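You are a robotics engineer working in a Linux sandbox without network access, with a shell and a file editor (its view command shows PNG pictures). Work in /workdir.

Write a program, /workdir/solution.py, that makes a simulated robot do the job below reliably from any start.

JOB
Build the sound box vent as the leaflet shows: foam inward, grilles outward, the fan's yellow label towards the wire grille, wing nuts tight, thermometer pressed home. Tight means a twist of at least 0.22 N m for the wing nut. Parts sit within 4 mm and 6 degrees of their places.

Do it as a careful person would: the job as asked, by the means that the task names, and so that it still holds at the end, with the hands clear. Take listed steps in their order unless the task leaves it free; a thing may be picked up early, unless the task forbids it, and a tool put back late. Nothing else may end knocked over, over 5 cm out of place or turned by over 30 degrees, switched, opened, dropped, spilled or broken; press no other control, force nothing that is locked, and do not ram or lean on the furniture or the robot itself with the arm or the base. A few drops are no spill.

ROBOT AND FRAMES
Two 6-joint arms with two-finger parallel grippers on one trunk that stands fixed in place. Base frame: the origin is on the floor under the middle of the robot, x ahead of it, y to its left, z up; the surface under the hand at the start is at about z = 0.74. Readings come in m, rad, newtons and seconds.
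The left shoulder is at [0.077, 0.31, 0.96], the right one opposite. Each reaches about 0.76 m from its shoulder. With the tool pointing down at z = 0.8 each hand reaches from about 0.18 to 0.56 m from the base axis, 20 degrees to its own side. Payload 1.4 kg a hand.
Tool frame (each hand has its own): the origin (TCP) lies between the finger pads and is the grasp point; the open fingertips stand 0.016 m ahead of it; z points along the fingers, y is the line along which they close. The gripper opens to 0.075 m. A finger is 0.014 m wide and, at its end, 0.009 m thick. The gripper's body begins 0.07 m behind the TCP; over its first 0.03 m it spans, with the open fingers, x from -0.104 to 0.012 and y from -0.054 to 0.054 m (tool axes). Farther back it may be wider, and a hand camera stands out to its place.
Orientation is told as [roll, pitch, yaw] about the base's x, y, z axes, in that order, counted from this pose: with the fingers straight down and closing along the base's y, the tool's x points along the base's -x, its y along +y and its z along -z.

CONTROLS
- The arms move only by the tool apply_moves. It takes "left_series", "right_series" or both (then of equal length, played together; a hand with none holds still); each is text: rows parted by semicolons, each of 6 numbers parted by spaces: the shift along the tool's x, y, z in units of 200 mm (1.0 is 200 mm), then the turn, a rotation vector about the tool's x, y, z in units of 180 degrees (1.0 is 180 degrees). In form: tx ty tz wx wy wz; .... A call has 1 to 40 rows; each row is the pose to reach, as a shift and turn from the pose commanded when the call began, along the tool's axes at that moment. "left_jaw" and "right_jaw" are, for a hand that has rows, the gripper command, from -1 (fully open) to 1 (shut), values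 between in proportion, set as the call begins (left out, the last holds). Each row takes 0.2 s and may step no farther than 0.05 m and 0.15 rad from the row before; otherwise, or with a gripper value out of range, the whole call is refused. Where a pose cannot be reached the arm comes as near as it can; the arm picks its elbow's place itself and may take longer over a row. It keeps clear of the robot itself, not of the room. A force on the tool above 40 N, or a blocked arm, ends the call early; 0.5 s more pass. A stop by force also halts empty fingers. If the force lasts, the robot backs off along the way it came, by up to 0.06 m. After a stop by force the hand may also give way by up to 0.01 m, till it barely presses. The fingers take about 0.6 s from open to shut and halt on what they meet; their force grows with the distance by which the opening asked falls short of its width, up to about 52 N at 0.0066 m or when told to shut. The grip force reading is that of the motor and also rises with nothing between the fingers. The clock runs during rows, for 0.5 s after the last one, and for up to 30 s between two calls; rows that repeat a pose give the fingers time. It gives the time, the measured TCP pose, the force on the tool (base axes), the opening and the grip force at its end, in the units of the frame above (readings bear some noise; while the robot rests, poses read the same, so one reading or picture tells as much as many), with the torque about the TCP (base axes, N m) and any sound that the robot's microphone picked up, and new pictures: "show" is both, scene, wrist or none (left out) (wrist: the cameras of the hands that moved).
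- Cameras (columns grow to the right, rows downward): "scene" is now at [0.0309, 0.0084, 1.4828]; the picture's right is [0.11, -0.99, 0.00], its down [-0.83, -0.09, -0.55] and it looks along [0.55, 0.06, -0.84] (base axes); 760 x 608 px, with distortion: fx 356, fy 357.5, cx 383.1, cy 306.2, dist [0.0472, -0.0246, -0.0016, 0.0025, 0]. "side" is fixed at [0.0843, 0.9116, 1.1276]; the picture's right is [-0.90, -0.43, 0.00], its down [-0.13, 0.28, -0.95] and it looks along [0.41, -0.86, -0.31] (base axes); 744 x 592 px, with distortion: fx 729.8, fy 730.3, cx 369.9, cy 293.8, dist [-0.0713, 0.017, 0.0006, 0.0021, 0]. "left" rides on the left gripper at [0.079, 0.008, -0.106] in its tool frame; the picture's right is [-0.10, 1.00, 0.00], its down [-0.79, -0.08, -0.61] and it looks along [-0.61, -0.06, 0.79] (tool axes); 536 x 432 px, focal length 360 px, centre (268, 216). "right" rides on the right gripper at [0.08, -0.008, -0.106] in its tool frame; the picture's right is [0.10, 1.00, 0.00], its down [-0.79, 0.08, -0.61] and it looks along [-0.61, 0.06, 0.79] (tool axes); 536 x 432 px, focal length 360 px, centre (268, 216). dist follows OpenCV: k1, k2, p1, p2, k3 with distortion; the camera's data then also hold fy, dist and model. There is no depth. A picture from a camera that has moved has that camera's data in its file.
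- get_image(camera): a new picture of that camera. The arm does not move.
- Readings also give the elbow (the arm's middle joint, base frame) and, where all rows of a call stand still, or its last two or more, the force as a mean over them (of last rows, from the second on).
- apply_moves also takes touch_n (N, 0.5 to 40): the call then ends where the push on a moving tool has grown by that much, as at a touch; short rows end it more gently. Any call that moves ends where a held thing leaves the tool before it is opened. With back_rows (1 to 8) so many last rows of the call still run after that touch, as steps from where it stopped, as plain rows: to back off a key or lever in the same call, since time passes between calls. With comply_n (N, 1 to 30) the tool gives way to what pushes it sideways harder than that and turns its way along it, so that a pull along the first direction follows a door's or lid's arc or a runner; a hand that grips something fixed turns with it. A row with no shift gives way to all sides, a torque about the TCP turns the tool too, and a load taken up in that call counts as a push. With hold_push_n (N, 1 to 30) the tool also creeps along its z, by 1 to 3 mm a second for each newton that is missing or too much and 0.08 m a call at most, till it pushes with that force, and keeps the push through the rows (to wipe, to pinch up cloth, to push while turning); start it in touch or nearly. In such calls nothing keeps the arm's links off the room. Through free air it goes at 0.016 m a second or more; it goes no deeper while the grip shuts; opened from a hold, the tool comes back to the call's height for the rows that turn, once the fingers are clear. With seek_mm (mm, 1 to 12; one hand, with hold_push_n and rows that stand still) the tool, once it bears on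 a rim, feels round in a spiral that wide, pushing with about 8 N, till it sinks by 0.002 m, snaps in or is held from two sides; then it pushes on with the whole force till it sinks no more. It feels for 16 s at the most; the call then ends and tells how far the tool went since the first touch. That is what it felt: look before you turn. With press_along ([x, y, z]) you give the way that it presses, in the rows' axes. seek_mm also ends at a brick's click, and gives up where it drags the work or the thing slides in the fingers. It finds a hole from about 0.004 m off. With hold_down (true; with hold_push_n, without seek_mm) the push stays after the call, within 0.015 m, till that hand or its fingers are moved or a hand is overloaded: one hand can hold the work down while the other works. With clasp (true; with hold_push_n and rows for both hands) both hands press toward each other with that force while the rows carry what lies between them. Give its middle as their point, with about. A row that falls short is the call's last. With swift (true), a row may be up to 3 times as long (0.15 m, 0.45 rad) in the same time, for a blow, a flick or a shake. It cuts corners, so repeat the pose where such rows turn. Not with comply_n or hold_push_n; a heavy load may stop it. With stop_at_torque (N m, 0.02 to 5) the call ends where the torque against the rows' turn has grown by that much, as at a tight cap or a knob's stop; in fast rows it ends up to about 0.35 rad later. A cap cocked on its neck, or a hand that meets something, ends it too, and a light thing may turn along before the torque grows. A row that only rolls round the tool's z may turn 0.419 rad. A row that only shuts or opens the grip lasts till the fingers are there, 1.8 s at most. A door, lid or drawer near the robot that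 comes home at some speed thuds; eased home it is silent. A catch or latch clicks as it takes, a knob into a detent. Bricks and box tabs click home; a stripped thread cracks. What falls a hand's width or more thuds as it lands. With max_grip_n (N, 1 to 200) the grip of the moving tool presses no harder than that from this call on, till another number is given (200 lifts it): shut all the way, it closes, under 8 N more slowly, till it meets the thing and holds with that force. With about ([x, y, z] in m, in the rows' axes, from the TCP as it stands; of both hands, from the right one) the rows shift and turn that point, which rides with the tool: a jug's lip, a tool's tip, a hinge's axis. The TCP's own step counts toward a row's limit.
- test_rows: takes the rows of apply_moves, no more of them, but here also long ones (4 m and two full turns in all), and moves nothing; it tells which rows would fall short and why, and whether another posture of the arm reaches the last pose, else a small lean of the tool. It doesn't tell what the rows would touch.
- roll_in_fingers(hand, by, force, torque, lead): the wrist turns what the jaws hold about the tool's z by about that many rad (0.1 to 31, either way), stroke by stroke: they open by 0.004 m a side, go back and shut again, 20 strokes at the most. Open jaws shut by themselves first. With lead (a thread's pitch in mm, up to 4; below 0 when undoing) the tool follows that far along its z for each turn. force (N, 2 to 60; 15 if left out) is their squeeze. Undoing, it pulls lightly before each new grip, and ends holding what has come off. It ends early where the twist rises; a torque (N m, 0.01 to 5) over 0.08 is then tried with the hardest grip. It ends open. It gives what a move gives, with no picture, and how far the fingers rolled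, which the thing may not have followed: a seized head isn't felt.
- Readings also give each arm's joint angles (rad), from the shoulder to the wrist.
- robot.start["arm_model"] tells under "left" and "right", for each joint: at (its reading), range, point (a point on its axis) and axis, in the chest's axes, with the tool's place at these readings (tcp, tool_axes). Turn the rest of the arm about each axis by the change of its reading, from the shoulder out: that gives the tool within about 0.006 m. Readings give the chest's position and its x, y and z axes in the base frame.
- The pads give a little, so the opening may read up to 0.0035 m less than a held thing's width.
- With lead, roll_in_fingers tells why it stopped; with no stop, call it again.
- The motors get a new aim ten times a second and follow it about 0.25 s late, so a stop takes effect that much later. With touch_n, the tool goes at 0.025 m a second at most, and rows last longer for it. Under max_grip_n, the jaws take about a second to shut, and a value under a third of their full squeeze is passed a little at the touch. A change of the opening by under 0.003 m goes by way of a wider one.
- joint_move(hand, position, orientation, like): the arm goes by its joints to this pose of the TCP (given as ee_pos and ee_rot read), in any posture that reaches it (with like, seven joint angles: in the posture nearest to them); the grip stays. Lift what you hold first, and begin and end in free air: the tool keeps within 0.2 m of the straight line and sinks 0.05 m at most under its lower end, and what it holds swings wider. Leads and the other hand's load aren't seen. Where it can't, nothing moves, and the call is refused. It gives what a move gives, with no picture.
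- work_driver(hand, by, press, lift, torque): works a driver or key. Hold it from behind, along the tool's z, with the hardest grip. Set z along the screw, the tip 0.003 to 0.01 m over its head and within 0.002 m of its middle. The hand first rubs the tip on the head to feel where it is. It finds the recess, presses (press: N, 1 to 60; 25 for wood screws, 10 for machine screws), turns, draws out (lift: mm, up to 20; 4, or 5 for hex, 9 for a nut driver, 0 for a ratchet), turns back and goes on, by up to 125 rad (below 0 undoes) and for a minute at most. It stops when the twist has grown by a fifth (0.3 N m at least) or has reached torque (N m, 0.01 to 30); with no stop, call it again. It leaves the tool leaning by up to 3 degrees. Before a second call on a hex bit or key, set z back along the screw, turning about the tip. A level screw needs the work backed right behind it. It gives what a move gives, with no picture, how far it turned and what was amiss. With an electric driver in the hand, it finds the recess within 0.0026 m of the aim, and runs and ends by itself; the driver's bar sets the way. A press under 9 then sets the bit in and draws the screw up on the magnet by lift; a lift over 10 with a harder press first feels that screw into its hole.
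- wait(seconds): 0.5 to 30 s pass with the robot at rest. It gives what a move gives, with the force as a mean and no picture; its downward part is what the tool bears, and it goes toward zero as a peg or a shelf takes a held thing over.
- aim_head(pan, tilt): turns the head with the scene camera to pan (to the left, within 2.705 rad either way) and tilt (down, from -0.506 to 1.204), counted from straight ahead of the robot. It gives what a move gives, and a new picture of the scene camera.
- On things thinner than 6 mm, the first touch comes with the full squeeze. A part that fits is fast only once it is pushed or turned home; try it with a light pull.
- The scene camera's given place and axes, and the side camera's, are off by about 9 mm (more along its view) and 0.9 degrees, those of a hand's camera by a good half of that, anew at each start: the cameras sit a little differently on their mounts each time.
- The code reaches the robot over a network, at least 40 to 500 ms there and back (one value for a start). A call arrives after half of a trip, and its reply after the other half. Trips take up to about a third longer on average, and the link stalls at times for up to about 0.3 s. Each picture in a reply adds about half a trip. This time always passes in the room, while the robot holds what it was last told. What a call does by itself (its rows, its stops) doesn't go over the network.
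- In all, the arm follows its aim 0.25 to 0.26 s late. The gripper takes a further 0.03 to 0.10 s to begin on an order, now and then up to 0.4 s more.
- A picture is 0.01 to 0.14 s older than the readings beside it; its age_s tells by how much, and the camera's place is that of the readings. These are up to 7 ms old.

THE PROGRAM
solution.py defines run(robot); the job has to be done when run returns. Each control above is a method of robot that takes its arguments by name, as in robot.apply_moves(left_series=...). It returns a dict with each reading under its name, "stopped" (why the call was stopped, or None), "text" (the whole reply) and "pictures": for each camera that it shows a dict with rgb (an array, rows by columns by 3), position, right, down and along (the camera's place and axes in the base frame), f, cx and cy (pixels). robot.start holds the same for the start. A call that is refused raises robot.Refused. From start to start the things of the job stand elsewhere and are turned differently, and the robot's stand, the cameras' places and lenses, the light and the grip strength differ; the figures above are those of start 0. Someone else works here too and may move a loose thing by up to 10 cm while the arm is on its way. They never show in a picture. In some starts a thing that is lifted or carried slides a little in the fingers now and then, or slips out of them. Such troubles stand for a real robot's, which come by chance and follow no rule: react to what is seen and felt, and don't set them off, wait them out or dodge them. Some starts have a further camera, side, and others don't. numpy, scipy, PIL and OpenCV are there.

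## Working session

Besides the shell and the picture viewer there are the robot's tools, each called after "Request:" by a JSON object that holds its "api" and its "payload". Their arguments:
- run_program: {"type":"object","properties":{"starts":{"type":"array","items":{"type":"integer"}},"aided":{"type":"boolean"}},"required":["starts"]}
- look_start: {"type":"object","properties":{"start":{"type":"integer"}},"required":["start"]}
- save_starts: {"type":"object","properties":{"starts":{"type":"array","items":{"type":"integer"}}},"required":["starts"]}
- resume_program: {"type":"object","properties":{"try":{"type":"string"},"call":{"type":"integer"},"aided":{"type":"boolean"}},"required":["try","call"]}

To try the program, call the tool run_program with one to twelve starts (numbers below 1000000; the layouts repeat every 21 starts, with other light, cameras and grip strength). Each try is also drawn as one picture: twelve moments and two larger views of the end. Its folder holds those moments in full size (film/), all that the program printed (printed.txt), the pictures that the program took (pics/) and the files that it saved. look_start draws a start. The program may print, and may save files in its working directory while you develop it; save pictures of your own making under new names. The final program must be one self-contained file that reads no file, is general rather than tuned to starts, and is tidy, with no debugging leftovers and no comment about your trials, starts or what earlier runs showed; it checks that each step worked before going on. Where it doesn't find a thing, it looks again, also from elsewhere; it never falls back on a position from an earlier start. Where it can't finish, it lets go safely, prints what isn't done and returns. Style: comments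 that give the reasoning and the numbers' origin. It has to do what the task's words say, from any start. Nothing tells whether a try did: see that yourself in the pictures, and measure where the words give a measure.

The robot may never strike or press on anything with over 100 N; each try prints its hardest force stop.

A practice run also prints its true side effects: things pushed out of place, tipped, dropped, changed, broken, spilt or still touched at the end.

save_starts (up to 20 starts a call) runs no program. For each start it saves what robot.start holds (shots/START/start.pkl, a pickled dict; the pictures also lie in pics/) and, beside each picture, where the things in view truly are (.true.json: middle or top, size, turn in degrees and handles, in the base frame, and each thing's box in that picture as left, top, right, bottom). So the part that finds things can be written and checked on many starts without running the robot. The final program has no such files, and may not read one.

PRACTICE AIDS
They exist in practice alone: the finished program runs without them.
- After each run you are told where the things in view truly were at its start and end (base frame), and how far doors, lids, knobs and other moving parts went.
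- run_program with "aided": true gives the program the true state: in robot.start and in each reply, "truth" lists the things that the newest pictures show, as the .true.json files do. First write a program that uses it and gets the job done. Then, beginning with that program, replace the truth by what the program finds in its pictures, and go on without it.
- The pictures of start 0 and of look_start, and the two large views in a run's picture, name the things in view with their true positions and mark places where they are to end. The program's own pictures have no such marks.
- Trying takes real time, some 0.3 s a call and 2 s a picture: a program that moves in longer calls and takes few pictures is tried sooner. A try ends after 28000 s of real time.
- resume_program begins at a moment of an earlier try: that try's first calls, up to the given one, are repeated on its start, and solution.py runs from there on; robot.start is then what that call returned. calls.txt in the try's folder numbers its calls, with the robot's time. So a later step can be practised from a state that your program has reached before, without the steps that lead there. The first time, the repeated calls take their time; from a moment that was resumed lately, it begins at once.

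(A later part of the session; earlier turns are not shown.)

```bash
cd /workdir; cat dev/k1.py
```

```text
# ---------------------------------------------------------------------------------------------
# Shapes: every thing is a few convex solids, each of one material.

GREEN, WOOD, SLOT, DARK, BLUE, METAL, YELLOW, HOLE, PAPER, CHROME, OTHER = range(11)
MM = 1e-3


def box(material, x, y, z):
    """A solid between the given limits (mm); a single number is a size about zero."""
    x, y, z = (v if isinstance(v, tuple) else (-v / 2, v / 2) for v in (x, y, z))
    return material, np.array([[a, b, c] for a in x for b in y for c in z], float)


def rod(material, diameter, span, at=(0, 0), axis=2, sides=16):
    """A cylinder along a coordinate axis, as a prism of the same mean width (mm)."""
    a = (np.arange(sides) + 0.5) * 2 * math.pi / sides
    r = diameter / 2 * (math.pi / sides) / math.sin(math.pi / sides)
    ring = np.stack([at[0] + r * np.cos(a), at[1] + r * np.sin(a)], 1)
    return material, np.vstack([np.insert(ring, axis, s, 1) for s in span])


class Shape:
    def __init__(self, *solids):
        planes, edges, faces, self.first = [], [], [], []
        self.solids = solids
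        for material, corners in solids:
            hull = ConvexHull(corners * MM)
            eq = hull.equations
            self.first.append(sum(map(len, planes)))
            planes.append(eq[np.unique(eq.round(5), axis=0, return_index=True)[1]])
            for i, triangle in enumerate(hull.simplices):
                faces.append([*hull.points[triangle], eq[i, :3], [material] * 3])
                for k, j in enumerate(hull.neighbors[i]):
                    if j > i and eq[i, :3] @ eq[j, :3] < 0.9999:
                        edges.append([*hull.points[np.delete(triangle, k)], eq[i, :3], eq[j, :3]])
        self.material = np.repeat([m for m, _ in solids], [len(p) for p in planes])
        self.planes, self.edges = np.vstack(planes), np.array(edges)
        self.corners = np.vstack([c for _, c in solids]) * MM
        self.centre = (self.corners.min(0) + self.corners.max(0)) / 2
        self.radius = np.linalg.norm(self.corners - self.centre, axis=1).max()
        self.faces = np.array(faces)

    def spots(self):
        """Points strewn over the outside: place, normal, material, and the area each stands for."""
        f, n = self.faces, np.arange(520) + 0.5
        area = np.linalg.norm(np.cross(f[:, 1] - f[:, 0], f[:, 2] - f[:, 0]), axis=1) / 2
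        # Small faces get more than their share, since they tell most about a pose.
        share = area ** 0.7 / (area ** 0.7).sum()
        pick = np.searchsorted(np.cumsum(share), n / len(n))
        f, area = f[pick], (area / share / len(n))[pick]
        u, v = np.sqrt(n * 0.7548777 % 1)[:, None], (n * 0.5698403 % 1)[:, None]
        points = f[:, 0] + u * (f[:, 1] - f[:, 0] + v * (f[:, 2] - f[:, 1]))
        out = self.distance(points + 1e-5 * f[:, 3]) > 0
        return points[out], f[out, 3], f[out, 4, 0].astype(int), area[out]

    def moved(self, T):
        return [(material, carry(T, corners * MM) / MM) for material, corners in self.solids]

    def cast(self, origin, rays):
        """How far along each ray the shape is met (inf if not), and on which of its planes."""
        with np.errstate(divide="ignore", invalid="ignore"):
            slope = rays @ self.planes[:, :3].T
            t = -(self.planes[:, :3] @ origin + self.planes[:, 3]) / slope
        entry = np.where(slope < 0, t, -np.inf)
        enter = np.maximum.reduceat(entry, self.first, axis=1)
        leave = np.minimum.reduceat(np.where(slope >= 0, t, np.inf), self.first, axis=1)
        far = np.where((enter < leave) & (enter > 0), enter, np.inf).min(1)
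        return far, (entry == far[:, None]).argmax(1)

    def distance(self, points):
        """Distance of points from the shape: below zero inside, and never overstated."""
        return np.maximum.reduceat(points @ self.planes[:, :3].T + self.planes[:, 3], self.first, axis=-1).min(-1)


# ---------------------------------------------------------------------------------------------
# What is believed about the room: a tree of poses with one covariance (a Kalman filter).

def spread(xy, z, tilt, yaw):
    """Standard deviations of a pose, from millimetres and degrees."""
    return np.array([xy * MM, xy * MM, z * MM, tilt * DEG, tilt * DEG, yaw * DEG])


class Node:
    """A pose: the parent's, times a known part (read), times an estimated part (T)."""

    def __init__(self, world, name, parent=None, T=None, sigma=None, shape=None):
        self.world, self.name, self.shape, self.read = world, name, shape, np.eye(4)
        self.slots = np.arange(6) + len(world.cov)
        world.cov = np.pad(world.cov, (0, 6))
        world.nodes.append(self)
        self.put(parent, np.eye(4) if T is None else T, np.zeros(6) if sigma is None else sigma)

    def put(self, parent, T, sigma, level=False):
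        self.parent, self.T = parent, np.array(T)
        self.world.cov[self.slots, :] = self.world.cov[:, self.slots] = 0
        self.loosen(sigma, level)

    def loosen(self, sigma, level=False):
        """Add doubt, along the node's own axes or (level) along the base's."""
        R = np.kron(np.eye(2), self.pose[:3, :3].T if level else np.eye(3)) * sigma
        self.world.cov[np.ix_(self.slots, self.slots)] += R @ R.T

    def fade(self, keep, sigma):
        """Forget part of an error that comes and goes, such as play in the gears."""
        self.T = nudge(keep * gap(np.eye(4), self.T))
        self.world.cov[self.slots, :] *= keep
        self.world.cov[:, self.slots] *= keep
        self.loosen(sigma * math.sqrt(1 - keep ** 2))

    def hang(self, parent, sigma):
        """Make the node ride with another parent, where it stands now."""
        self.put(parent, inv(parent.pose) @ self.pose if parent else self.pose, sigma)

    @property
    def pose(self):
        return (self.parent.pose if self.parent else np.eye(4)) @ self.read @ self.T

    @property
    def line(self):
        return [self] + (self.parent.line if self.parent else [])


def soft(x):
    return 0.5 + 0.5 * np.tanh(x / 2)


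class Picture:
    """A picture, its camera's node and, for each pixel, how well it suits each material."""

    def __init__(self, data, camera):
        self.camera, self.rgb = camera, cv2.GaussianBlur(data["rgb"].astype(np.float32), (0, 0), 0.6)
        self.f = np.array([data["f"], data.get("fy", data["f"])])
        self.c = np.array([data["cx"], data["cy"]]) - 0.5
        self.dist = np.array(data.get("dist", np.zeros(5)))
        self.size = np.array(self.rgb.shape[1::-1])
        # Ratios of the colour channels tell the materials apart at any brightness; the limits lie
        # midway between the materials' mean ratios, which colour casts shift by about 0.06.
        logs = np.log(self.rgb + 8)
        bright, red, blue = logs.mean(2), logs[..., 0] - logs[..., 1], logs[..., 2] - logs[..., 1]
        suits = np.ones(red.shape + (OTHER + 1,), np.float32)
        suits[..., GREEN] = soft((-red - 0.12) / 0.025) * soft((0.02 - blue) / 0.03)
        suits[..., BLUE] = soft((-red - 0.12) / 0.03) * soft((blue - 0.15) / 0.03)
        suits[..., YELLOW] = soft((-blue - 0.75) / 0.07)
        glare = soft((self.rgb[..., 0] - 248) / 2)
        suits[..., WOOD] = soft((red - blue - 0.19 + 0.1 * glare) / 0.028) * soft((red + 0.03) / 0.025) * (1 - suits[..., YELLOW])
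        grey = np.clip(1 - suits[..., [GREEN, BLUE, YELLOW, WOOD]].sum(2), 0, 1)
        suits[..., SLOT] = np.maximum(suits[..., WOOD], grey)
        suits[..., DARK] = np.maximum(grey * soft((math.log(88) - bright) / 0.09), soft((math.log(42) - bright) / 0.09))
        suits[..., METAL] = grey * soft((bright - math.log(72)) / 0.12)
        suits[..., PAPER] = grey * soft((bright - math.log(150)) / 0.08)
        suits[..., CHROME] = np.maximum(grey, 0.35)
        self.suits = suits

    def pixels(self, points):
        """Pixels of points given in the camera's axes."""
        p = points[..., :2] / np.maximum(points[..., 2:], 1e-3)
        if self.dist.any():
            k1, k2, p1, p2, k3 = self.dist
            x, y = p[..., 0], p[..., 1]
            r2 = np.minimum(x * x + y * y, 2.5)
            k = 1 + r2 * (k1 + r2 * (k2 + r2 * k3))
            p = np.stack([x * k + 2 * p1 * x * y + p2 * (r2 + 2 * x * x),
                          y * k + 2 * p2 * x * y + p1 * (r2 + 2 * y * y)], -1)
        return p * self.f + self.c

    def project(self, points):
        return self.pixels(carry(inv(self.camera.pose), points))

    def rays(self, pixels):
        """Directions (base frame) through pixels, scaled to a depth of one."""
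        p = np.concatenate([(pixels - self.c) / self.f, np.ones(pixels.shape[:-1] + (1,))], -1)
        for _ in range(4 * self.dist.any()):
            p[..., :2] += (pixels - self.pixels(p)) / self.f
        return p @ self.camera.pose[:3, :3].T

    def inside(self, pixels, margin=3):
        return ((pixels > margin) & (pixels < self.size - 1 - margin)).all(-1)

    def suit(self, pixels, material):
        i = np.clip(np.rint(pixels), 0, self.size - 1).astype(int)
        return self.suits[i[..., 1], i[..., 0], material]


class World:
    def __init__(self):
        self.nodes, self.cov = [], np.zeros((0, 0))
        self.random = np.random.default_rng(0)

    def save(self):
        return self.cov.copy(), [(node.parent, node.T) for node in self.nodes]

    def restore(self, saved):
        self.cov = saved[0].copy()
        for node, (parent, T) in zip(self.nodes, saved[1]):
            node.parent, node.T = parent, T

    def cast(self, origin, rays, without=()):
        """For rays from one point: the depth, node number, material and normal of what they meet."""
        depth, who = np.full(len(rays), np.inf), np.full(len(rays), -1)
        material, normal = np.full(len(rays), OTHER), np.zeros((len(rays), 3))
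        ways = unit(rays)
        for number, node in enumerate(self.nodes):
            if node.shape is None or node in without:
                continue
            T, shape = node.pose, node.shape
            middle = carry(T, shape.centre) - origin
            reach = middle @ middle - shape.radius ** 2
            near = np.flatnonzero(ways @ middle > (math.sqrt(reach) if reach > 0 else -np.inf))
            if len(near):
                far, plane = shape.cast(carry(inv(T), origin), rays[near] @ T[:3, :3])
                hit = far < depth[near]
                near, plane = near[hit], plane[hit]
                depth[near], who[near], material[near] = far[hit], number, shape.material[plane]
                normal[near] = shape.planes[plane, :3] @ T[:3, :3].T
        return depth, who, material, normal

    def outline(self, picture, things, spacing):
        """Points on those edges of the things that the picture should show, and what lies either side."""
        C = picture.camera.pose
        ends, owner = [], []
        for thing in things:
            T, e = thing.pose, thing.shape.edges
            front = np.einsum("ij,ikj->ik", carry(inv(T), C[:3, 3]) - e[:, 0], e[:, 2:]) > 0
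            crease = (e[:, 2] * e[:, 3]).sum(1) < 0.6
            e = e[(front[:, 0] != front[:, 1]) | (front.all(1) & crease)]
            ends.append(np.stack([carry(T, e[:, 0]), carry(T, e[:, 1])], 1))
            owner += [self.nodes.index(thing)] * len(e)
        ends, owner = np.vstack(ends), np.array(owner)
        span = np.linalg.norm(np.diff(picture.project(ends), axis=1)[:, 0], axis=1)
        count = np.clip(np.ceil(span / spacing), 1, 40).astype(int)
        edge = np.repeat(np.arange(len(ends)), count)
        share = (np.arange(len(edge)) - np.repeat(np.cumsum(count) - count, count) + 0.5) / count[edge]
        way = ends[edge, 1] - ends[edge, 0]
        X = ends[edge, 0] + share[:, None] * way
        pixel, depth = picture.project(X), (X - C[:3, 3]) @ C[:3, 2]
        along = unit(picture.project(X + 1e-3 * way) - pixel)
        across = along[:, ::-1] * [1, -1]
        keep = picture.inside(pixel) & (depth > 0.03)
        s = dict(X=X, pixel=pixel, depth=depth, along=along, across=across, edge=edge, owner=owner[edge],
                 length=np.minimum(span / count, spacing)[edge])
        s = {k: v[keep] for k, v in s.items()}
        sides = s["pixel"] + np.array([-0.8, 0.8])[:, None, None] * s["across"]
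        rays = picture.rays(sides)
        far, who, material, normal = (v.reshape((2, -1) + v.shape[1:]) for v in self.cast(C[:3, 3], rays.reshape(-1, 3)))
        step = far - s["depth"]
        seen = (step > -0.004 - 0.01 * s["depth"]).all(0) & (who == s["owner"]).any(0)
        apart = (material[0] != material[1]) | ((normal[0] * normal[1]).sum(1) < 0.6) | (step.max(0) > 0.02)
        # An edge within one material, or before something unknown, often does not show.
        plain = np.where(material[0] == material[1], 0.25, np.where((material >= CHROME).any(0), 0.6, 1.0))
        s.update(material=material.T, up=normal[..., 2].T, plain=plain)
        return {k: v[seen & apart] for k, v in s.items()}

    def slopes(self, picture, s):
        """How many pixels each outline point moves across its edge for each unknown of the filter."""
        C = picture.camera.pose
        push = np.stack([((picture.project(s["X"] + 1e-5 * e) - s["pixel"]) * s["across"]).sum(1) for e in np.eye(3)], 1) * 1e5
        J = np.zeros((len(push), len(self.cov)))
        rides = {}
        for number in np.unique(s["owner"]):
            for node in self.nodes[number].line:
                rides[node] = rides.get(node, 0) + 1.0 * (s["owner"] == number)
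        for node in picture.camera.line:
            rides[node] = rides.get(node, 0) - np.ones(len(push))
        for node, sign in rides.items():
            T = node.pose
            J[:, node.slots] = sign[:, None] * np.hstack([push @ T[:3, :3], np.cross(s["X"] - T[:3, 3], push) @ T[:3, :3]])
        return J

    def shift(self, change):
        for node in self.nodes:
            if change[node.slots].any():
                node.T = node.T @ nudge(change[node.slots])


# Rough brightness of each material's upper faces; upright faces are about two thirds as bright.
SHADE = np.array([110, 180, 90, 50, 90, 0, 170, 55, 230, 0, 0])


def edge_peaks(picture, s, reach, most=6):
    """The likeliest places (pixels across the edge) and their strengths for each outline point."""
    offsets = np.arange(-2 * reach - 4, 2 * reach + 5) / 2
    line = s["pixel"][:, None] + offsets[:, None] * s["across"][:, None]
    tap = (s["along"] * s["length"][:, None] / 3)[:, None]
    profile = sum(cv2.remap(picture.rgb, (line + k * tap).astype(np.float32), None, cv2.INTER_CUBIC,
                            borderMode=cv2.BORDER_REPLICATE) for k in (-1, 0, 1)) / 3
    rise = (profile[:, 6:-2] - profile[:, 2:-6])
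    steep = np.sqrt((rise ** 2).mean(2))
    level = (profile[:, 6:-2] + profile[:, 2:-6]).mean(2) / 2 + 30
    suits = [picture.suit(part, s["material"][:, k, None]) for k, part in enumerate((line[:, :-8], line[:, 8:]))]
    contrast = np.maximum(steep, 0.6 * np.sqrt(((profile[:, 8:] - profile[:, :-8]) ** 2).mean(2))) / level
    strength = (1 - np.exp(-(contrast / 0.1) ** 2)) * (0.12 + 0.88 * suits[0]) * (0.12 + 0.88 * suits[1])
    shade = SHADE[s["material"]] * (0.67 + 0.33 * np.clip(s["up"], 0, 1))
    brighter = np.where(shade.min(1) > 0, np.log((shade[:, 1] + 1) / (shade[:, 0] + 1)), 0)
    wrong_way = rise.mean(2) * brighter[:, None] < 0
    strength *= np.where(wrong_way, np.exp(-(brighter[:, None] / 0.4) ** 2), 1) * picture.inside(line[:, 4:-4], 1)
    a, b, c = steep[:, :-2], steep[:, 1:-1], steep[:, 2:]
    strength = np.where((b >= a) & (b > c), strength[:, 1:-1], 0)
    place = offsets[5:-5] + 0.25 * (a - c) / np.minimum(a - 2 * b + c, -1e-6)
    best = np.argsort(-strength, axis=1)[:, :most]
    strength = np.take_along_axis(strength, best, 1)
    return np.where(strength > 0, np.take_along_axis(place, best, 1), 0), strength


def settle(A, places, strength, weight, z, widths):
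    """Climb from the guesses z (whitened unknowns) to the nearest good matches; return them with scores."""
    for width in widths:
        w = strength * np.exp(-0.5 * ((places - (z @ A.T)[..., None]) / width) ** 2)
        total = w.sum(-1)
        trust = total / (total + 0.12) * weight / max(width, 1.0) ** 2
        target = (w * places).sum(-1) / (total + 1e-9)
        H = (A.T * trust[:, None]) @ A + np.eye(A.shape[1])
        z = np.linalg.solve(H, ((trust * target) @ A)[..., None])[..., 0]
    w = (strength * np.exp(-0.5 * ((places - (z @ A.T)[..., None]) / widths[-1]) ** 2)).max(-1)
    return z, w, trust


def fit(world, picture, things, least=0.0, spacing=7, tries=48):
    """Match the things' edges to the picture and update the belief. Returns the share of the outline
    that was found; if that is under `least`, the belief stays as it was."""
    before = [node.T for node in world.nodes]
    values, vectors = np.linalg.eigh(world.cov)
    L = vectors[:, values > 1e-14] * np.sqrt(values[values > 1e-14])
    state, share = np.zeros(L.shape[1]), 0.0
    for stage in range(3):
        s = world.outline(picture, things, spacing)
        if s["length"].sum() < 30:
            share = 0.0
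            break
        # Only the few directions that this picture depends on are searched.
        U, gains, V = np.linalg.svd(world.slopes(picture, s) @ L, full_matrices=False)
        V = V[gains > 0.05 * math.sqrt(len(U)) / 4]
        A = U[:, :len(V)] * gains[:len(V)]
        z0 = V @ state
        sigma = np.sqrt((A ** 2).sum(1).mean())
        reach = int(np.clip(2.5 * sigma + 4, 6, 45 if stage == 0 else 10 if stage == 1 else 6))
        places, strength = edge_peaks(picture, s, reach)
        places = places + (A @ z0)[:, None]
        # Points of one edge share their errors (0.5 px of blur, 0.25 mm of shape), so long edges count less.
        run = np.bincount(s["edge"], s["length"])[s["edge"]]
        noise = 0.5 ** 2 + (0.25 * MM * picture.f[0] / s["depth"]) ** 2
        worth = s["plain"] * s["length"] / np.sqrt(12 * np.maximum(run, 12))
        if stage == 0:
            z = world.random.normal(size=(tries, len(V))) * np.linspace(0, 1.4, tries)[:, None]
            wide = np.geomspace(np.clip(sigma / 2, 1.5, 9), 1.2, 12)
        else:
            z, wide = z0[None], np.geomspace(2.5 if stage == 1 else 1.3, 1.0, 6)
        z, found, trust = settle(A, places, strength, worth / noise, z, wide)
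        best = np.argmax(np.log(found + 0.12) @ worth - 0.5 * (z ** 2).sum(1))
        change = V.T @ z[best] - state
        world.shift(L @ change)
        state += change
        share = np.average(found[best], weights=s["plain"] * s["length"]) * (state @ state < 25 + 2 * len(V))
        world.last = dict(s, found=found[best], off=np.take_along_axis(places - (A @ z[best])[:, None], np.argmax(strength * np.exp(-0.5 * ((places - (A @ z[best])[:, None]) / 1.5) ** 2), 1)[:, None], 1)[:, 0], z=z[best])  # DEV
    if share <= least:
        for node, T in zip(world.nodes, before):
            node.T = T
        return share
    B = L @ V.T
    world.cov -= B @ (np.eye(len(V)) - np.linalg.inv((A.T * trust[best]) @ A + np.eye(len(V)))) @ B.T
    return share


def backdrop(world, picture, thing, poses):
    """Depth, and the log-likelihood of each pixel without the thing, where it may show at these poses."""
    middle = carry(inv(picture.camera.pose), carry(poses, thing.shape.centre))
    reach = thing.shape.radius * picture.f[0] / np.maximum(middle[:, 2:], 0.08) * 1.5
    low = np.clip((picture.pixels(middle) - reach).min(0), 0, picture.size - 4).astype(int)
    high = np.clip((picture.pixels(middle) + reach).max(0), low + 3, picture.size).astype(int)
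    step = int(max(1, math.sqrt(np.prod(high - low) / 15000)))
    grid = np.stack(np.meshgrid(*(np.arange(a, b, step) + (step - 1) / 2 for a, b in zip(low, high))), -1)
    hidden = [node for node in world.nodes if thing in node.line]
    depth, _, material, _ = world.cast(picture.camera.pose[:3, 3], picture.rays(grid.reshape(-1, 2)), hidden)
    depth, material = (np.kron(v.reshape(grid.shape[:2]), np.ones((step, step), int))[:high[1] - low[1], :high[0] - low[0]]
                       for v in (depth, material))
    window = np.s_[low[1]:high[1], low[0]:high[0]]
    maps = np.zeros((2,) + picture.rgb.shape[:2], np.float32)
    suit = np.take_along_axis(picture.suits[window], material[..., None], 2)[..., 0]
    maps[0][window], maps[1][window] = depth, np.log(0.1 + np.where(material == OTHER, 0.45, suit))
    return maps


def likeness(picture, shape, poses, maps, thin=1):
    """For each pose: how much better the picture is explained with the shape there (summed over its
    pixels), how many pixels of it should show, and the share of them that suit their material."""
    points, normals, material, area = (v[::thin] for v in shape.spots)
    points, normals = points.astype(np.float32), normals.astype(np.float32)
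    result = []
    for first in range(0, len(poses), 2000):
        T = (inv(picture.camera.pose) @ poses[first:first + 2000]).astype(np.float32)
        X = carry(T, points)
        facing = -(carry(inv(T), np.zeros(3)) @ -normals.T + (points * normals).sum(1))
        which, spot = np.nonzero((facing > 0) & (X[..., 2] > 0.03))
        X, facing = X[which, spot], facing[which, spot]
        pixel = picture.pixels(X)
        x, y = np.clip(np.rint(pixel), 0, picture.size - 1).astype(int).T
        size = thin * area[spot] * facing * picture.f[0] ** 2 / X[:, 2] ** 3
        size *= picture.inside(pixel, 0) & (X[:, 2] < maps[0, y, x] + 0.006)
        suit = picture.suits[y, x, material[spot]]
        gain = np.where(np.isin(material[spot], (OTHER, HOLE)), 0, np.log(0.1 + suit) - maps[1, y, x])
        result.append([np.bincount(which, v * size, len(T)) for v in (gain, 1, suit)])
    gain, size, suited = np.hstack(result)
    return gain, size, suited / np.maximum(size, 1)


def hunt(world, picture, thing, poses, sigma, keep=3, bonus=0.0, twins=()):
    """Find a thing among many guessed poses: rank them by colour, then match the best by their edges,
    and last the poses that look nearly the same (twins: turns about its middle, in degrees).
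    The belief is updated with the best match, whose merit is returned: about 1 or more if it is there."""
    shape, maps = thing.shape, backdrop(world, picture, thing, poses)
    gain, size, _ = likeness(picture, shape, poses, maps, 3 if len(poses) > 3000 else 1)
    fullest = max(size[gain.argmax()], 30)
    bonus = np.broadcast_to(bonus, len(poses))
    rank = gain + bonus * fullest
    marks = carry(poses, shape.centre + 0.6 * shape.radius * np.eye(3))
    start, results = world.save(), []

    def match(T, extra):
        thing.put(None, T, sigma, level=True)
        share = fit(world, picture, [thing], tries=16)
        colour, seen, _ = likeness(picture, shape, thing.pose[None], maps)
        merit = (colour[0] + 4 * (share - 0.25) * seen[0]) / (seen[0] + 0.3 * fullest)
        results.append((merit + extra, extra, thing.pose, world.save(), (share, colour[0], seen[0])))
        world.restore(start)

    for _ in range(keep):
        k = rank.argmax()
        if np.isfinite(rank[k]):
            rank[np.linalg.norm(marks - marks[k], axis=2).max(1) < 0.25 * shape.radius + 0.006] = -np.inf
            T = poses[k]
            for scale in (1.2, 0.6):
                d = world.random.normal(size=(120, 3)) * sigma[[0, 1, 5]] * np.linspace(0, scale, 120)[:, None]
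                near = pose(T[:3, 3] + d * [1, 1, 0], turn(2, d[:, 2]) @ T[:3, :3])
                T = near[likeness(picture, shape, near, maps)[0].argmax()]
            match(T, bonus[k])
    _, extra, T = max(results, key=lambda r: r[0])[:3]
    for angle in twins:
        middle = pose(carry(T, shape.centre))
        match(middle @ pose(R=turn(2, angle * DEG)) @ inv(middle) @ T, extra)
    best = max(results, key=lambda r: r[0])
    world.restore(best[3])
    world.note = best[4], [round(r[0], 2) for r in results]  # DEV
    return best[0] - best[1]
```

```bash
cd /workdir; cat dev/k2.py dev/k3.py
```

```text
# ---------------------------------------------------------------------------------------------
# The kit, measured from pictures (mm). A panel's origin is the middle of its shoulder, with x along it,
# z up and its marked side (grille, foam or label) towards +y; so a seated panel's origin lies on its board.

TABLE_Z = 0.74
TALL, TAB = 87, 9
STUDS = [(x, y) for x in (-138, 138) for y in (-73, 73)]
STUD_TOP = 116


def slot(x, y, long, wide, across=False):
    a, b = (wide, long) if across else (long, wide)
    return box(SLOT, (x - a / 2, x + a / 2), (y - b / 2, y + b / 2), (-1, 0.02))


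def panel(material, length, tab, *faces):
    return Shape(box(material, length, 12, (0, TALL)), box(material, tab, 12, (-TAB, 0)), *faces)


def wing(side):
    outline = [(5, 3), (5, 10), (11, 18), (16.5, 18), (18.5, 14), (17, 9), (9, 3)]
    return METAL, np.array([[side * x, y, z] for x, z in outline for y in (-2.5, 2.5)], float)


# Where the leaflet puts each panel on the floor: x, y (mm) and the way its marked side faces (degrees of yaw).
SEATS = {"baffle": [(-52, 14, 90), (-2, -14, 90), (48, 14, 90)], "fan": [(98, 0, -90)], "filter": [(-100, 0, 90)],
         "louvre": [(-140, 0, 90)], "grille": [(140, 0, -90)], "wall": [(0, 56, 180), (0, -56, 0)]}
# How the kit comes on its rack and its tray.
RACKED = {"filter": [(0, 0, 0)], "louvre": [(-118, 0, 180)], "grille": [(118, 0, 180)],
          "wall": [(0, 115, 0), (0, 170, 0)]}
RACK_BAFFLES = [(x, 57, 0) for x in (-105, 0, 105)]
ON_TRAY = {kind: [(x, y, 0) for y in (82.5, 27.5, -27.5, -82.5)] for kind, x in (("buffer", -75), ("nut", -15))}
PROBE_HOLE = (71, 0)

SHAPES = {
    "floor": Shape(box(WOOD, 320, 170, (-18, 0)), slot(98, 0, 82, 27.3, True),
                   *[slot(x, y, 121.3, 13.8) for x, y, _ in SEATS["wall"]],
                   *[slot(x, y, 37.6, 13.6, True) for kind in ("baffle", "filter", "louvre", "grille") for x, y, _ in SEATS[kind]],
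                   *[rod(METAL, 5.7, (0, STUD_TOP), at, sides=8) for at in STUDS]),
    "lid": Shape(box(WOOD, 320, 170, (0, 9)), box(WOOD, (-50, 34), 19, (9, 31)),
                 *[rod(HOLE, 9, (8, 9.02), at, sides=8) for at in STUDS], rod(HOLE, 4.5, (8, 9.02), PROBE_HOLE, sides=8)),
    "rack": Shape(box(WOOD, 332, (-25, 197), (-18, 0)), *[slot(x, y, 37.6, 13.6) for x, y, _ in RACK_BAFFLES]),
    "tray": Shape(box(WOOD, 240, 230, (-38, 0))),
    "baffle": panel(WOOD, 60, 36, box(DARK, 60, (6, 10.5), (2, 85)), box(DARK, 60, (-10.5, -6), (2, 85))),
    "filter": panel(BLUE, 88, 36),
    "louvre": panel(WOOD, 88, 36, rod(METAL, 77, (6, 9), (0, 43.5), 1), rod(OTHER, 68, (-6.02, -5), (0, 43.5), 1)),
    "grille": panel(WOOD, 88, 36, rod(OTHER, 76, (6, 9), (0, 43.5), 1), rod(OTHER, 68, (-6.02, -5), (0, 43.5), 1)),
    "wall": panel(WOOD, 292, 120, box(DARK, 250, (6, 10), (2, 85))),
    "fan": Shape(box(DARK, 80, 25, (-TAB, 80 - TAB)), rod(YELLOW, 32, (11, 12.52), (0, 40 - TAB), 1)),
    "buffer": Shape(rod(DARK, 22, (0, 9))),
    "nut": Shape(rod(METAL, 15, (0, 9), sides=12), wing(1), wing(-1)),
    "thermometer": Shape(rod(CHROME, 37, (0, 12)), rod(PAPER, 35, (11, 12.02)), rod(CHROME, 4, (-30, 0), sides=8)),
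    "leaflet": Shape((PAPER, np.array([[x + d, y, z] for x, z in ((0, 0), (135, 270)) for y in (-207, 207) for d in (0, 4)], float))),
}
# The height of each thing's origin when it stands on the table (mm).
STANDS = dict(floor=18, lid=0, rack=18, tray=38, buffer=0, nut=0, leaflet=0, fan=TAB, baffle=TAB, filter=TAB,
              louvre=TAB, grille=TAB, wall=TAB)


def place(x, y, yaw=0, z=0):
    return flat_pose(x * MM, y * MM, z * MM, yaw * DEG)


# ---------------------------------------------------------------------------------------------
# The arms: where they truly are, and how to bring them to a pose in spite of friction.

OPENING = 0.075
# A finger's cross-sections as the hand's camera shows them: height, front, back, inner and outer face (mm).
FINGER = [(15.6, 8.3, -4.2, 0, 0.6), (9.3, 6.1, -11.1, 0, 4.1), (-9.6, 6.6, -27.2, 0.6, 6.7),
          (-49.9, 6.8, -61, 3.1, 23.2)]


def finger_shape(side):
    rings = [np.array([[f, side * i, z], [b, side * i, z], [f, side * o, z], [b, side * (i + o) / 2, z]])
             for z, f, b, i, o in FINGER]
    return Shape(*[(DARK, np.vstack(pair)) for pair in zip(rings, rings[1:])],
                 box(OTHER, (-88, 10), (2 * side, 27 * side), (-69, -48)))


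HAND_SHAPE = Shape(box(OTHER, (-104, 12), 112, (-100, -66)), rod(OTHER, 66, (-200, -100), (-44, 0), sides=8))
LINK_SHAPES = [None, Shape(box(OTHER, 110, 110, (-40, 300))), Shape(box(OTHER, (-40, 280), 84, (-45, 55))),
               Shape(box(OTHER, (-40, 100), 72, (-110, 30))), None, None]
CAMERA_SHAPE = Shape(box(OTHER, 34, 34, (-32, -2)), box(OTHER, 14, (0, 75), (-70, -20)))
# What each joint's reading may be off by, and how far it rests short of its command (degrees).
JOINT_ERROR = np.array([1.6, 0.7, 0.7, 2.5, 2.2, 4.0]) * DEG
FRICTION = np.array([0.33, 1.1, 0.92, 0.72, 0.78, 0.88]) * DEG
PLAY = spread(0.5, 0.5, 0.15, 0.2)
HAND_MOUNT = np.array([3 * MM, 3 * MM, 6.5 * MM, 0.3 * DEG, 0.3 * DEG, 0.3 * DEG])


def camera_pose(data):
    u, _, v = np.linalg.svd(np.stack([data["right"], data["down"], data["along"]], 1))
    return pose(data["position"], u @ v)


def read_pose(reply, hand):
    return pose(reply[hand + "_ee_pos"], Rotation.from_euler("xyz", reply[hand + "_ee_rot"]).as_matrix() @ DOWN)


class Arm:
    def __init__(self, rig, name):
        self.rig, self.name, self.links, world = rig, name, [], rig.world
        for axis, error, shape in zip(JOINT_AXES, JOINT_ERROR, LINK_SHAPES):
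            self.links.append(Node(world, "link", (self.links or [None])[-1], None, np.eye(6)[3 + axis] * error, shape))
        self.hand = Node(world, "hand", self.links[-1], None, PLAY, HAND_SHAPE)
        self.fingers = [Node(world, "finger", self.hand, None, np.eye(6)[1] * 0.2 * MM, finger_shape(s)) for s in (1, -1)]
        self.camera = Node(world, "camera", self.hand, None, HAND_MOUNT, CAMERA_SHAPE)
        start = rig.robot.start
        self.camera.read = inv(read_pose(start, name)) @ camera_pose(start["pictures"][name])
        self.q = ik(name, read_pose(start, name))[0]
        self.command = self.q.copy()
        self.lag = np.array([-FRICTION, FRICTION])
        self.held, self.jaw = None, OPENING
        self.update(start)

    def update(self, reply):
        q = ik(self.name, read_pose(reply, self.name))[0]
        self.hand.fade(math.exp(-0.05 - np.abs(q - self.q).max() / (8 * DEG)), PLAY)
        self.q, self.width = q, reply[self.name + "_grip_width"]
        self.force = np.array(reply[self.name + "_wrist_force"])
        for node, T in zip(self.links + [self.hand], arm_links(self.name, q)):
            node.read = T
        for node, side in zip(self.fingers, (1, -1)):
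            node.read = pose([0, side * self.width / 2, 0])

    @property
    def pose(self):
        return self.hand.pose

    @property
    def offsets(self):
        return np.array([rotvec(link.T[:3, :3])[axis] for link, axis in zip(self.links, JOINT_AXES)])

    def solve(self, T):
        """The joint readings at which the tool truly has the poses T, and the room left to the joints' ends."""
        q = ik(self.name, T @ inv(self.hand.T))
        return q[0] - self.offsets, np.minimum(q[1], ik(self.name, fk(self.name, q[0] - self.offsets))[1])

    def pose_at(self, q):
        return fk(self.name, q + self.offsets) @ self.hand.T

    def lead(self, path):
        """Commands for a joint path: each runs ahead of its joint by the friction in the way it goes."""
        commands, last, ahead = [], self.q, self.command - self.q
        for q in path:
            moves = np.abs(q - last) > 0.04 * DEG
            ahead = np.where(moves, self.lag[(q > last).astype(int), range(6)], ahead)
            last = np.where(moves, q, last)
            commands.append(np.clip(last + ahead, Q_LOW + 0.002, Q_HIGH - 0.002))
        return commands

    def send(self, commands, jaw=None, rest=0, step=0.04, **options):
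        """Play joint commands as rows, split where a row would step too far."""
        path = [self.command]
        for q in commands:
            for count in itertools.count(1):
                part = path[-1] + np.linspace(0, 1, count + 1)[:, None] * (q - path[-1])
                poses = fk(self.name, part)
                steps = gap(poses[:-1], poses[1:])
                if np.linalg.norm(steps[:, :3], axis=1).max() <= step and np.linalg.norm(steps[:, 3:], axis=1).max() <= 0.14:
                    break
            path += list(part[1:])
        path = np.array(path[1:] + path[-1:] * rest)
        if jaw is not None:
            self.jaw = jaw
            options[self.name + "_jaw"] = float(np.clip(1 - 2 * jaw / OPENING, -1, 1))
        for first in range(0, len(path), 40):
            part = path[first:first + 40]
            rows = gap(fk(self.name, self.command), fk(self.name, part)) / np.repeat([0.2, math.pi], 3)
            options[self.name + "_series"] = "; ".join(" ".join("%.6f" % v for v in row) for row in rows)
            reply = self.rig.call("apply_moves", **options)
            self.command = self.q.copy() if reply["stopped"] else part[-1]
            if reply["stopped"]:
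                break
        return reply

    def follow(self, path, learn=True, **options):
        """Move the joints' readings along a path; in free air, learn the friction from where they end."""
        before = self.q
        reply = self.send(self.lead(path), **options)
        if learn and not reply["stopped"]:
            went = self.q - (path[-2] if len(path) > 1 else before)
            for j in np.flatnonzero((np.abs(self.q - before) > 0.05 * DEG) & (went * (self.q - before) > 0)):
                way = int(went[j] > 0)
                change = self.command[j] - self.q[j] - self.lag[way, j]
                self.lag[way, j] += 0.6 * change
                self.lag[1 - way, j] -= 0.1 * change
        return reply


class Rig:
    """The robot and the belief about it and the room."""

    def __init__(self, robot):
        self.robot, self.world = robot, World()
        self.head = Node(self.world, "camera", None, None, 1.8 * HAND_MOUNT)
        self.arms = {name: Arm(self, name) for name in SIDE}

    def call(self, control, **arguments):
        reply = getattr(self.robot, control)(**arguments)
        if "left_ee_pos" in reply:
            for arm in self.arms.values():
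                arm.update(reply)
        return reply

    def picture(self, camera):
        data = self.call("get_image", camera=camera)["pictures"][camera]
        if camera in self.arms:
            return Picture(data, self.arms[camera].camera)
        self.head.read = camera_pose(data)
        return Picture(data, self.head)
```

```bash
cd /workdir; cat dev/k4.py dev/xlog.py dev/e5.py dev/lib.py; cat tmp/c10.py
```

```text
# ---------------------------------------------------------------------------------------------
# Finding the things.

def sweep(attitudes, spots, yaws):
    """Every attitude (a pose at the table's origin), at every spot (x, y), turned by every yaw."""
    turned = (pose(R=turn(2, np.asarray(yaws, float)))[:, None] @ np.array(attitudes)).reshape(-1, 4, 4)
    return (pose(np.insert(np.asarray(spots, float), 2, 0, axis=1))[:, None] @ turned).reshape(-1, 4, 4)


def patch(middle, radius, step):
    line = np.arange(-round(radius / step), round(radius / step) + 1) * step
    grid = np.stack(np.meshgrid(line, line), -1).reshape(-1, 2)
    return grid[np.linalg.norm(grid, axis=1) <= radius + 1e-6] + middle[:2]


def resting(shape, R, level):
    """The pose with attitude R at which a shape's lowest corner lies at the given level."""
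    return pose([0, 0, level - (shape.corners @ R.T)[:, 2].min()], R)


def attitudes(kind, level=TABLE_Z):
    """The ways in which a thing can rest on a flat surface."""
    ways = [0]
    if kind == "thermometer":
        ways = [0, 90, 180, 58]
    elif kind in SEATS:
        ways = [0, 90] if kind in ("baffle", "filter") else [0, 90, -90]
    return [resting(SHAPES[kind], turn(0, a * DEG), level) for a in ways]


TWINS = {"tray": (90, 180, 270), "floor": (180,), "lid": (180,), "fan": (180,)}


class Room:
    def __init__(self, rig):
        self.rig, self.world, self.things = rig, rig.world, {}

    def add(self, kind, parent=None, T=None, sigma=None):
        thing = Node(self.world, kind, parent, pose([0, 0, -5]) if T is None else T, sigma, SHAPES[kind])
        self.things.setdefault(kind, []).append(thing)
        return thing

    def on_level(self, picture, pixels, z):
        origin, rays = picture.camera.pose[:3, 3], picture.rays(np.asarray(pixels, float))
        return (origin + rays * (z - origin[2]) / np.minimum(rays[:, 2:], -1e-3))[:, :2]

    def find_table(self, picture):
        green = cv2.morphologyEx((picture.suits[..., GREEN] > 0.6).astype(np.uint8), cv2.MORPH_OPEN, np.ones((3, 3)))
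        _, labels, stats, _ = cv2.connectedComponentsWithStats(cv2.dilate(green, np.ones((25, 25))))
        pixels = np.argwhere((labels == 1 + stats[1:, cv2.CC_STAT_AREA].argmax()) & (green > 0))[::3, ::-1]
        rim = cv2.approxPolyDP(cv2.convexHull(pixels.astype(np.int32)), 2, True)[:, 0]
        self.outline = self.on_level(picture, rim, TABLE_Z)
        corners = np.array([[x, y, z] for x, y in self.outline / MM for z in (-30, 0)], float)
        self.table = Node(self.world, "table", None, pose([0, 0, TABLE_Z]), None, Shape((GREEN, corners)))

    def spots(self, step):
        grid = patch(self.outline.mean(0), 0.8, step)
        return grid[self.table.shape.distance(np.insert(grid, 2, -0.015, axis=1)) < -0.01]

    def odd_spots(self, picture, materials, z, step, without=None):
        """Spots at height z under pixels of these materials that nothing known accounts for."""
        mask = picture.suits[..., materials].max(-1) > 0.5
        pixels = np.argwhere(cv2.morphologyEx(mask.astype(np.uint8), cv2.MORPH_OPEN, np.ones((2, 2))))[:, ::-1]
        spots = np.unique(np.round(self.on_level(picture, pixels, z) / step), axis=0) * step
        spots = spots[self.table.shape.distance(np.insert(spots, 2, -0.015, axis=1)) < -0.012]
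        points = np.insert(spots, 2, z, axis=1)
        pixels = picture.project(points)
        known = self.world.cast(picture.camera.pose[:3, 3], picture.rays(pixels), [without])[2]
        return spots[picture.suit(pixels, known) < 0.5]

    def find_board(self, picture, kind, spots, contents, keep=4):
        """Find a board together with the things that come on it."""
        board = self.add(kind)
        board.shape = Shape(*board.shape.solids, *[solid for name, places in contents.items() for at in places
                                                   for solid in SHAPES[name].moved(place(*at))])
        poses = sweep(attitudes(kind), spots, np.arange(0, 360, 7.5) * DEG)
        merit = hunt(self.world, picture, board, poses, spread(8, 0.3, 0.05, 2.5), keep, twins=TWINS.get(kind, ()))
        say(kind, merit, *self.world.note)
        board.shape = SHAPES[kind]
        for name, places in contents.items():
            for at in places:
                self.add(name, board, place(*at), SEATED if kind == "rack" else spread(1.5, 0.1, 0.1, 2))
        return merit

    def find_loose(self, picture, thing, spots, step):
        """Find a thing that stands or lies on the table or a board, somewhere over these spots."""
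        ways = attitudes(thing.name)
        period = {"baffle": 180}.get(thing.name, 360)
        poses = np.vstack([sweep([way], spots, np.arange(0, period if k == 0 else 360, 15) * DEG) for k, way in enumerate(ways)])
        middle = carry(poses, thing.shape.centre)
        poses[:, :2, 3] -= middle[:, :2] - poses[:, :2, 3]
        poses[:, 2, 3] += self.ground(poses[:, :2, 3], thing) - TABLE_Z
        if thing.name == "baffle":
            poses = np.vstack([poses, [self.things["rack"][0].pose @ place(*at) for at in RACK_BAFFLES]])
        merit = hunt(self.world, picture, thing, poses, spread(step * 600, 0.3, 0.3, 8), 5,
                     0.3 * (poses[:, 2, 2] > 0.9) * (thing.name in SEATS), TWINS.get(thing.name, ()))
        say(thing.name, merit, *self.world.note)
        return merit

    def ground(self, spots, without=None):
        """The height of the table or the board at each spot."""
        level = np.full(len(spots), TABLE_Z)
        for kind in ("rack", "tray", "floor", "lid"):
            for board in self.things.get(kind, []):
                if board is not without:
                    corners = board.shape.corners[:8]
                    local = carry(inv(board.pose), np.insert(spots, 2, 0, axis=1))[:, :2]
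                    over = ((local > corners.min(0)[:2]) & (local < corners.max(0)[:2])).all(1)
                    level = np.where(over, np.maximum(level, board.pose[2, 3] + corners[:, 2].max()), level)
        return level

    def survey(self, picture):
        world = self.world
        self.find_table(picture)
        self.find_board(picture, "rack", self.odd_spots(picture, [BLUE], TABLE_Z + 0.06, 0.012), RACKED)
        self.find_board(picture, "leaflet", self.odd_spots(picture, [PAPER], TABLE_Z, 0.025), {})
        for kind, contents in (("tray", ON_TRAY), ("floor", {}), ("lid", {})):
            spots = self.odd_spots(picture, [WOOD], TABLE_Z + STANDS[kind] * MM, 0.015)
            self.find_board(picture, kind, spots, contents, keep=10)
        self.find_loose(picture, self.add("fan"), self.odd_spots(picture, [DARK], TABLE_Z + 0.06, 0.012), 0.012)
        for _ in range(3):
            self.find_loose(picture, self.add("baffle"), self.odd_spots(picture, [DARK], TABLE_Z + 0.045, 0.008), 0.008)
        self.find_loose(picture, self.add("thermometer"), self.odd_spots(picture, [METAL, DARK], TABLE_Z + 0.02, 0.006), 0.006)


def look(room, arm, picture):
    world = room.world
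    out = [fit(world, picture, arm.fingers, 0.2, tries=12)]
    out.append(fit(world, picture, [t for kind in ("floor", "lid", "tray", "rack", "buffer", "filter", "wall") for t in room.things[kind]], 0.45, tries=200))
    for kind in ("fan", "baffle", "nut", "louvre", "grille", "thermometer"):
        for t in room.things[kind]: out.append(fit(world, picture, [t], 0.2, tries=16))
    return out


SEATED = spread(0.4, 0.2, 0.7, 0.6)


# ---- development only ----
import pickle
np.set_printoptions(suppress=True, linewidth=200, precision=2)
def say(*a):
    with open('out.txt', 'a') as f: print(*a, file=f)
class Logged:
    def __init__(s, robot):
        s.r = robot; s.start = robot.start; s.log = [('start', {}, robot.start)]; s.Refused = robot.Refused
    def __getattr__(s, name):
        def f(**k):
            o = getattr(s.r, name)(**k); s.log.append((name, k, o)); return o
        return f
    def save(s): pickle.dump(s.log, open('log.pkl', 'wb'))
    def truth(s, name, o=None): return [t for t in (o or s.start)['truth'] if t['name'] == name]
def run(robot):
    R = Logged(robot); rig = Rig(R)
    try:
        for h, a in rig.arms.items():
            s = SIDE[h]
            a.follow([ik(h, pose([0, 0, max(0, .97 - a.pose[2, 3])]) @ a.pose)[0], ik(h, tool_pose([.25, .48 * s, 1.02], -.1, .5 * s))[0]], jaw=.075)
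        rig.call('aim_head', pan=0., tilt=.95)
        F = np.array(R.truth('vent floor')[0]['centre'])
        for h, a in rig.arms.items():
            s = SIDE[h]
            for aim, pitch, yaw in (([F[0] + .02, F[1] + .03 * s, .76], 5, -35 * s), ([F[0] + .2, F[1] + .1 * s, .76], -25, -15 * s), ([.47, F[1] + .32 * s, .78], 5, 0), ([.6, F[1] + .4 * s, .78], -15, 20 * s)):
                Rm = tool_pose([0, 0, 0], pitch * DEG, yaw * DEG)[:3, :3]
                for d in (.38, .36, .34, .32):
                    T = pose(np.array(aim) - Rm @ unit([-.45, 0, .9]) * d - Rm @ [.079, 0, -.106], Rm)
                    q, room = ik(h, T)
                    if room > .05 and T[2, 3] > .915: break
                else: say('skip', h, aim); continue
                a.follow([q]); e0 = gap(fk(h, q), fk(h, a.q)); out = [e0[:3] * 1e3]
                if yaw == 0:
                    for i in range(4):
                        a.follow([q]); out.append(gap(fk(h, q), fk(h, a.q))[:3] * 1e3)
                    for i in range(3):
                        q = ik(h, pose([0, 0, -.004]) @ fk(h, q))[0]; a.follow([q]); out.append(gap(fk(h, q), fk(h, a.q))[:3] * 1e3)
                    say(h, *[o.round(1) for o in out], (a.lag / DEG).ravel())
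                rig.picture(h)
            a.follow([ik(h, tool_pose([.25, .48 * s, 1.02], -.1, .5 * s))[0]])
    finally: R.save()
# loads the pieces into one namespace, plus drawing helpers
import os,pickle,json,glob,sys
for _k in sorted(glob.glob('/workdir/dev/k[0-9].py')): exec(compile(open(_k).read(),_k,'exec'))
np.set_printoptions(suppress=True,linewidth=170,precision=3)
def cam_pose(p): 
    R=np.stack([p['right'],p['down'],p['along']],1); u,_,v=np.linalg.svd(R); return pose(p['position'],u@v)
def read_pose(o,h): return pose(o[h+'_ee_pos'],Rotation.from_euler('xyz',o[h+'_ee_rot']).as_matrix()@DOWN)
def draw(world,pic,things,sc=2,rot=None,col=(0,255,255),im=None):
    if im is None: im=cv2.resize(np.clip(pic.rgb,0,255).astype(np.uint8)[...,::-1],None,fx=sc,fy=sc,interpolation=cv2.INTER_CUBIC)
    s=world.outline(pic,things,3)
    for p in s['pixel']:
        x,y=((p+.5)*sc-.5).round().astype(int); im[y,x]=col
        if sc>=2: im[y,min(x+1,im.shape[1]-1)]=col
    return im
def sheet(ims,cols,out):
    H=max(i.shape[0] for i in ims);W=max(i.shape[1] for i in ims); rows=(len(ims)+cols-1)//cols
    o=np.zeros((rows*H,min(cols,len(ims))*W,3),np.uint8)
    for k,i in enumerate(ims): o[k//cols*H:k//cols*H+i.shape[0],k%cols*W:k%cols*W+i.shape[1]]=i
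    cv2.imwrite(out,o)
def flip(im): return im[::-1,::-1].copy()
def bundle(views,builders,par,free,rounds=3,prior=3.,first_tries=100,verbose=True):
    """views: list of (world,pic,things); builders: {node name: f(par)->list of solids}"""
    free=list(free); par=dict(par); p0=np.array([par[k] for k in free],float)
    covs=[v[0].cov.copy() for v in views]; T0=[[n.T.copy() for n in v[0].nodes] for v in views]
    for it in range(rounds):
        shapes={k:Shape(*f(par)) for k,f in builders.items()}
        dC={}
        for k,f in builders.items():
            base=np.vstack([c for _,c in f(par)]); dC[k]=np.stack([(np.vstack([c for _,c in f({**par,p:par[p]+.01})])-base)*100*MM for p in free],-1)
        H=np.eye(len(free))/prior**2; g=-(np.array([par[k] for k in free])-p0)/prior**2; qs=[];rs=[]
        for (w,pic,things),cov,Ts in zip(views,covs,T0):
            for n in w.nodes:
                if n.name in shapes: n.shape=shapes[n.name]
            w.cov=cov.copy() if it==0 else cov*1.0
            q=fit(w,pic,things,tries=first_tries if it==0 else 1,spacing=5); qs.append(q)
            if q<=0: continue
            s=dict(w.last); s['pixel']=pic.project(s['X'])
            push=np.stack([((pic.project(s["X"]+1e-5*e)-s["pixel"])*s["across"]).sum(1) for e in np.eye(3)],1)*1e5
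            Jp=np.zeros((len(push),len(free)))
            for num in np.unique(s['owner']):
                n=w.nodes[num]
                if n.name not in shapes: continue
                m=s['owner']==num; X=carry(inv(n.pose),s['X'][m]); e=n.shape.edges; d=e[:,1]-e[:,0]
                t=np.clip(((X[:,None]-e[:,0])*d).sum(2)/(d*d).sum(1),0,1); k=np.linalg.norm(X[:,None]-e[:,0]-t[...,None]*d,axis=2).argmin(1); t=t[np.arange(len(X)),k]
                i=[np.linalg.norm(e[k,j][:,None]-n.shape.corners,axis=2).argmin(1) for j in(0,1)]
                dX=(1-t)[:,None,None]*dC[n.name][i[0]]+t[:,None,None]*dC[n.name][i[1]]
                Jp[m]=np.einsum('ij,ijk->ik',push[m]@n.pose[:3,:3],dX)
            val,vec=np.linalg.eigh(cov); Lc=vec[:,val>1e-14]*np.sqrt(val[val>1e-14])
            A=w.slopes(pic,s)@Lc; wt=np.exp(-.5*(s['off']/1.5)**2)*(s['found']>.05)*s['length']/20/.25
            r=s['off']; Haa=(A.T*wt)@A+np.eye(A.shape[1]); Hap=(A.T*wt)@Jp; K=np.linalg.solve(Haa,Hap)
            H+=(Jp.T*wt)@Jp-Hap.T@K; g+=(Jp.T*wt)@r-K.T@((A.T*wt)@r); rs.append(np.sqrt(wt@r**2/wt.sum()))
        d=np.linalg.solve(H,g)
        for k,v in zip(free,d): par[k]+=v
        if verbose: print('round',it,'q %.3f'%np.mean(qs),'rms %.3f'%np.mean(rs),'step %.2f'%np.abs(d).max())
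    sd=np.sqrt(np.diag(np.linalg.inv(H)))
    if verbose: print(', '.join('%s %.2f(%.2f)'%(k,par[k],e) for k,e in zip(free,sd)))
    return par
class Fake:
    def __init__(s,log): s.start=log[0][2]
def say(*a): print(*[round(float(x),2) if isinstance(x,(float,np.floating)) else np.round(x,2) if isinstance(x,tuple) else x for x in a])
exec(open('/workdir/dev/lib.py').read())
import copy
ims=[];views=[]
_say=say; say=lambda *a:None
for st in sys.argv[1:]:
    L=pickle.load(open(f'runs/{st}/log.pkl','rb')); rig=Rig(Fake(L)); room=Room(rig); done=False; print('==',st); cnt=0
    for n,k,o in L[1:]:
        if 'left_ee_pos' in o:
            for a in rig.arms.values(): a.update(o)
        for c,p in o.get('pictures',{}).items():
            if c=='scene' and not done:
                rig.head.read=camera_pose(p); pic=Picture(p,rig.head); room.survey(pic); done=True
            elif c in SIDE and done:
                a=rig.arms[c]; pic=Picture(p,a.camera); T=a.pose; t=time.time()
                r=look(room,a,pic); print(c,np.array(r).round(2),'dT',(gap(T,a.pose)*1e3).round(1),'%.1fs'%(time.time()-t))
                ims.append(flip(draw(rig.world,pic,[t for v in room.things.values() for t in v],1)))
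                views.append((p,[(n.name,n.pose,n.shape,n is a.camera) for n in rig.world.nodes],r))
    for a in rig.arms.values(): print(a.offsets/DEG)
    for name,kind in(('vent floor','floor'),('vent lid','lid'),('cooling fan','fan'),('foam baffle','baffle')):
        tr=[t for t in L[0][2]['truth'] if t['name']==name]
        for t in room.things[kind]:
            c=carry(t.pose,t.shape.centre); b=min(tr,key=lambda x:np.linalg.norm(x['centre']-c)); print('  ',kind,((c-b['centre'])*1e3).round(0),round(wrap(yaw_of(t.pose)/DEG-b['yaw'],360)),end='')
    print()
sheet(ims[:12],4,'tmp/a.png')
for v in views:
    for i,x in enumerate(v[1]): v[1][i]=(x[0],x[1],x[2].solids if x[2] else None,x[3])
pickle.dump(views,open('tmp/views_%s.pkl'%sys.argv[1],'wb'))
```

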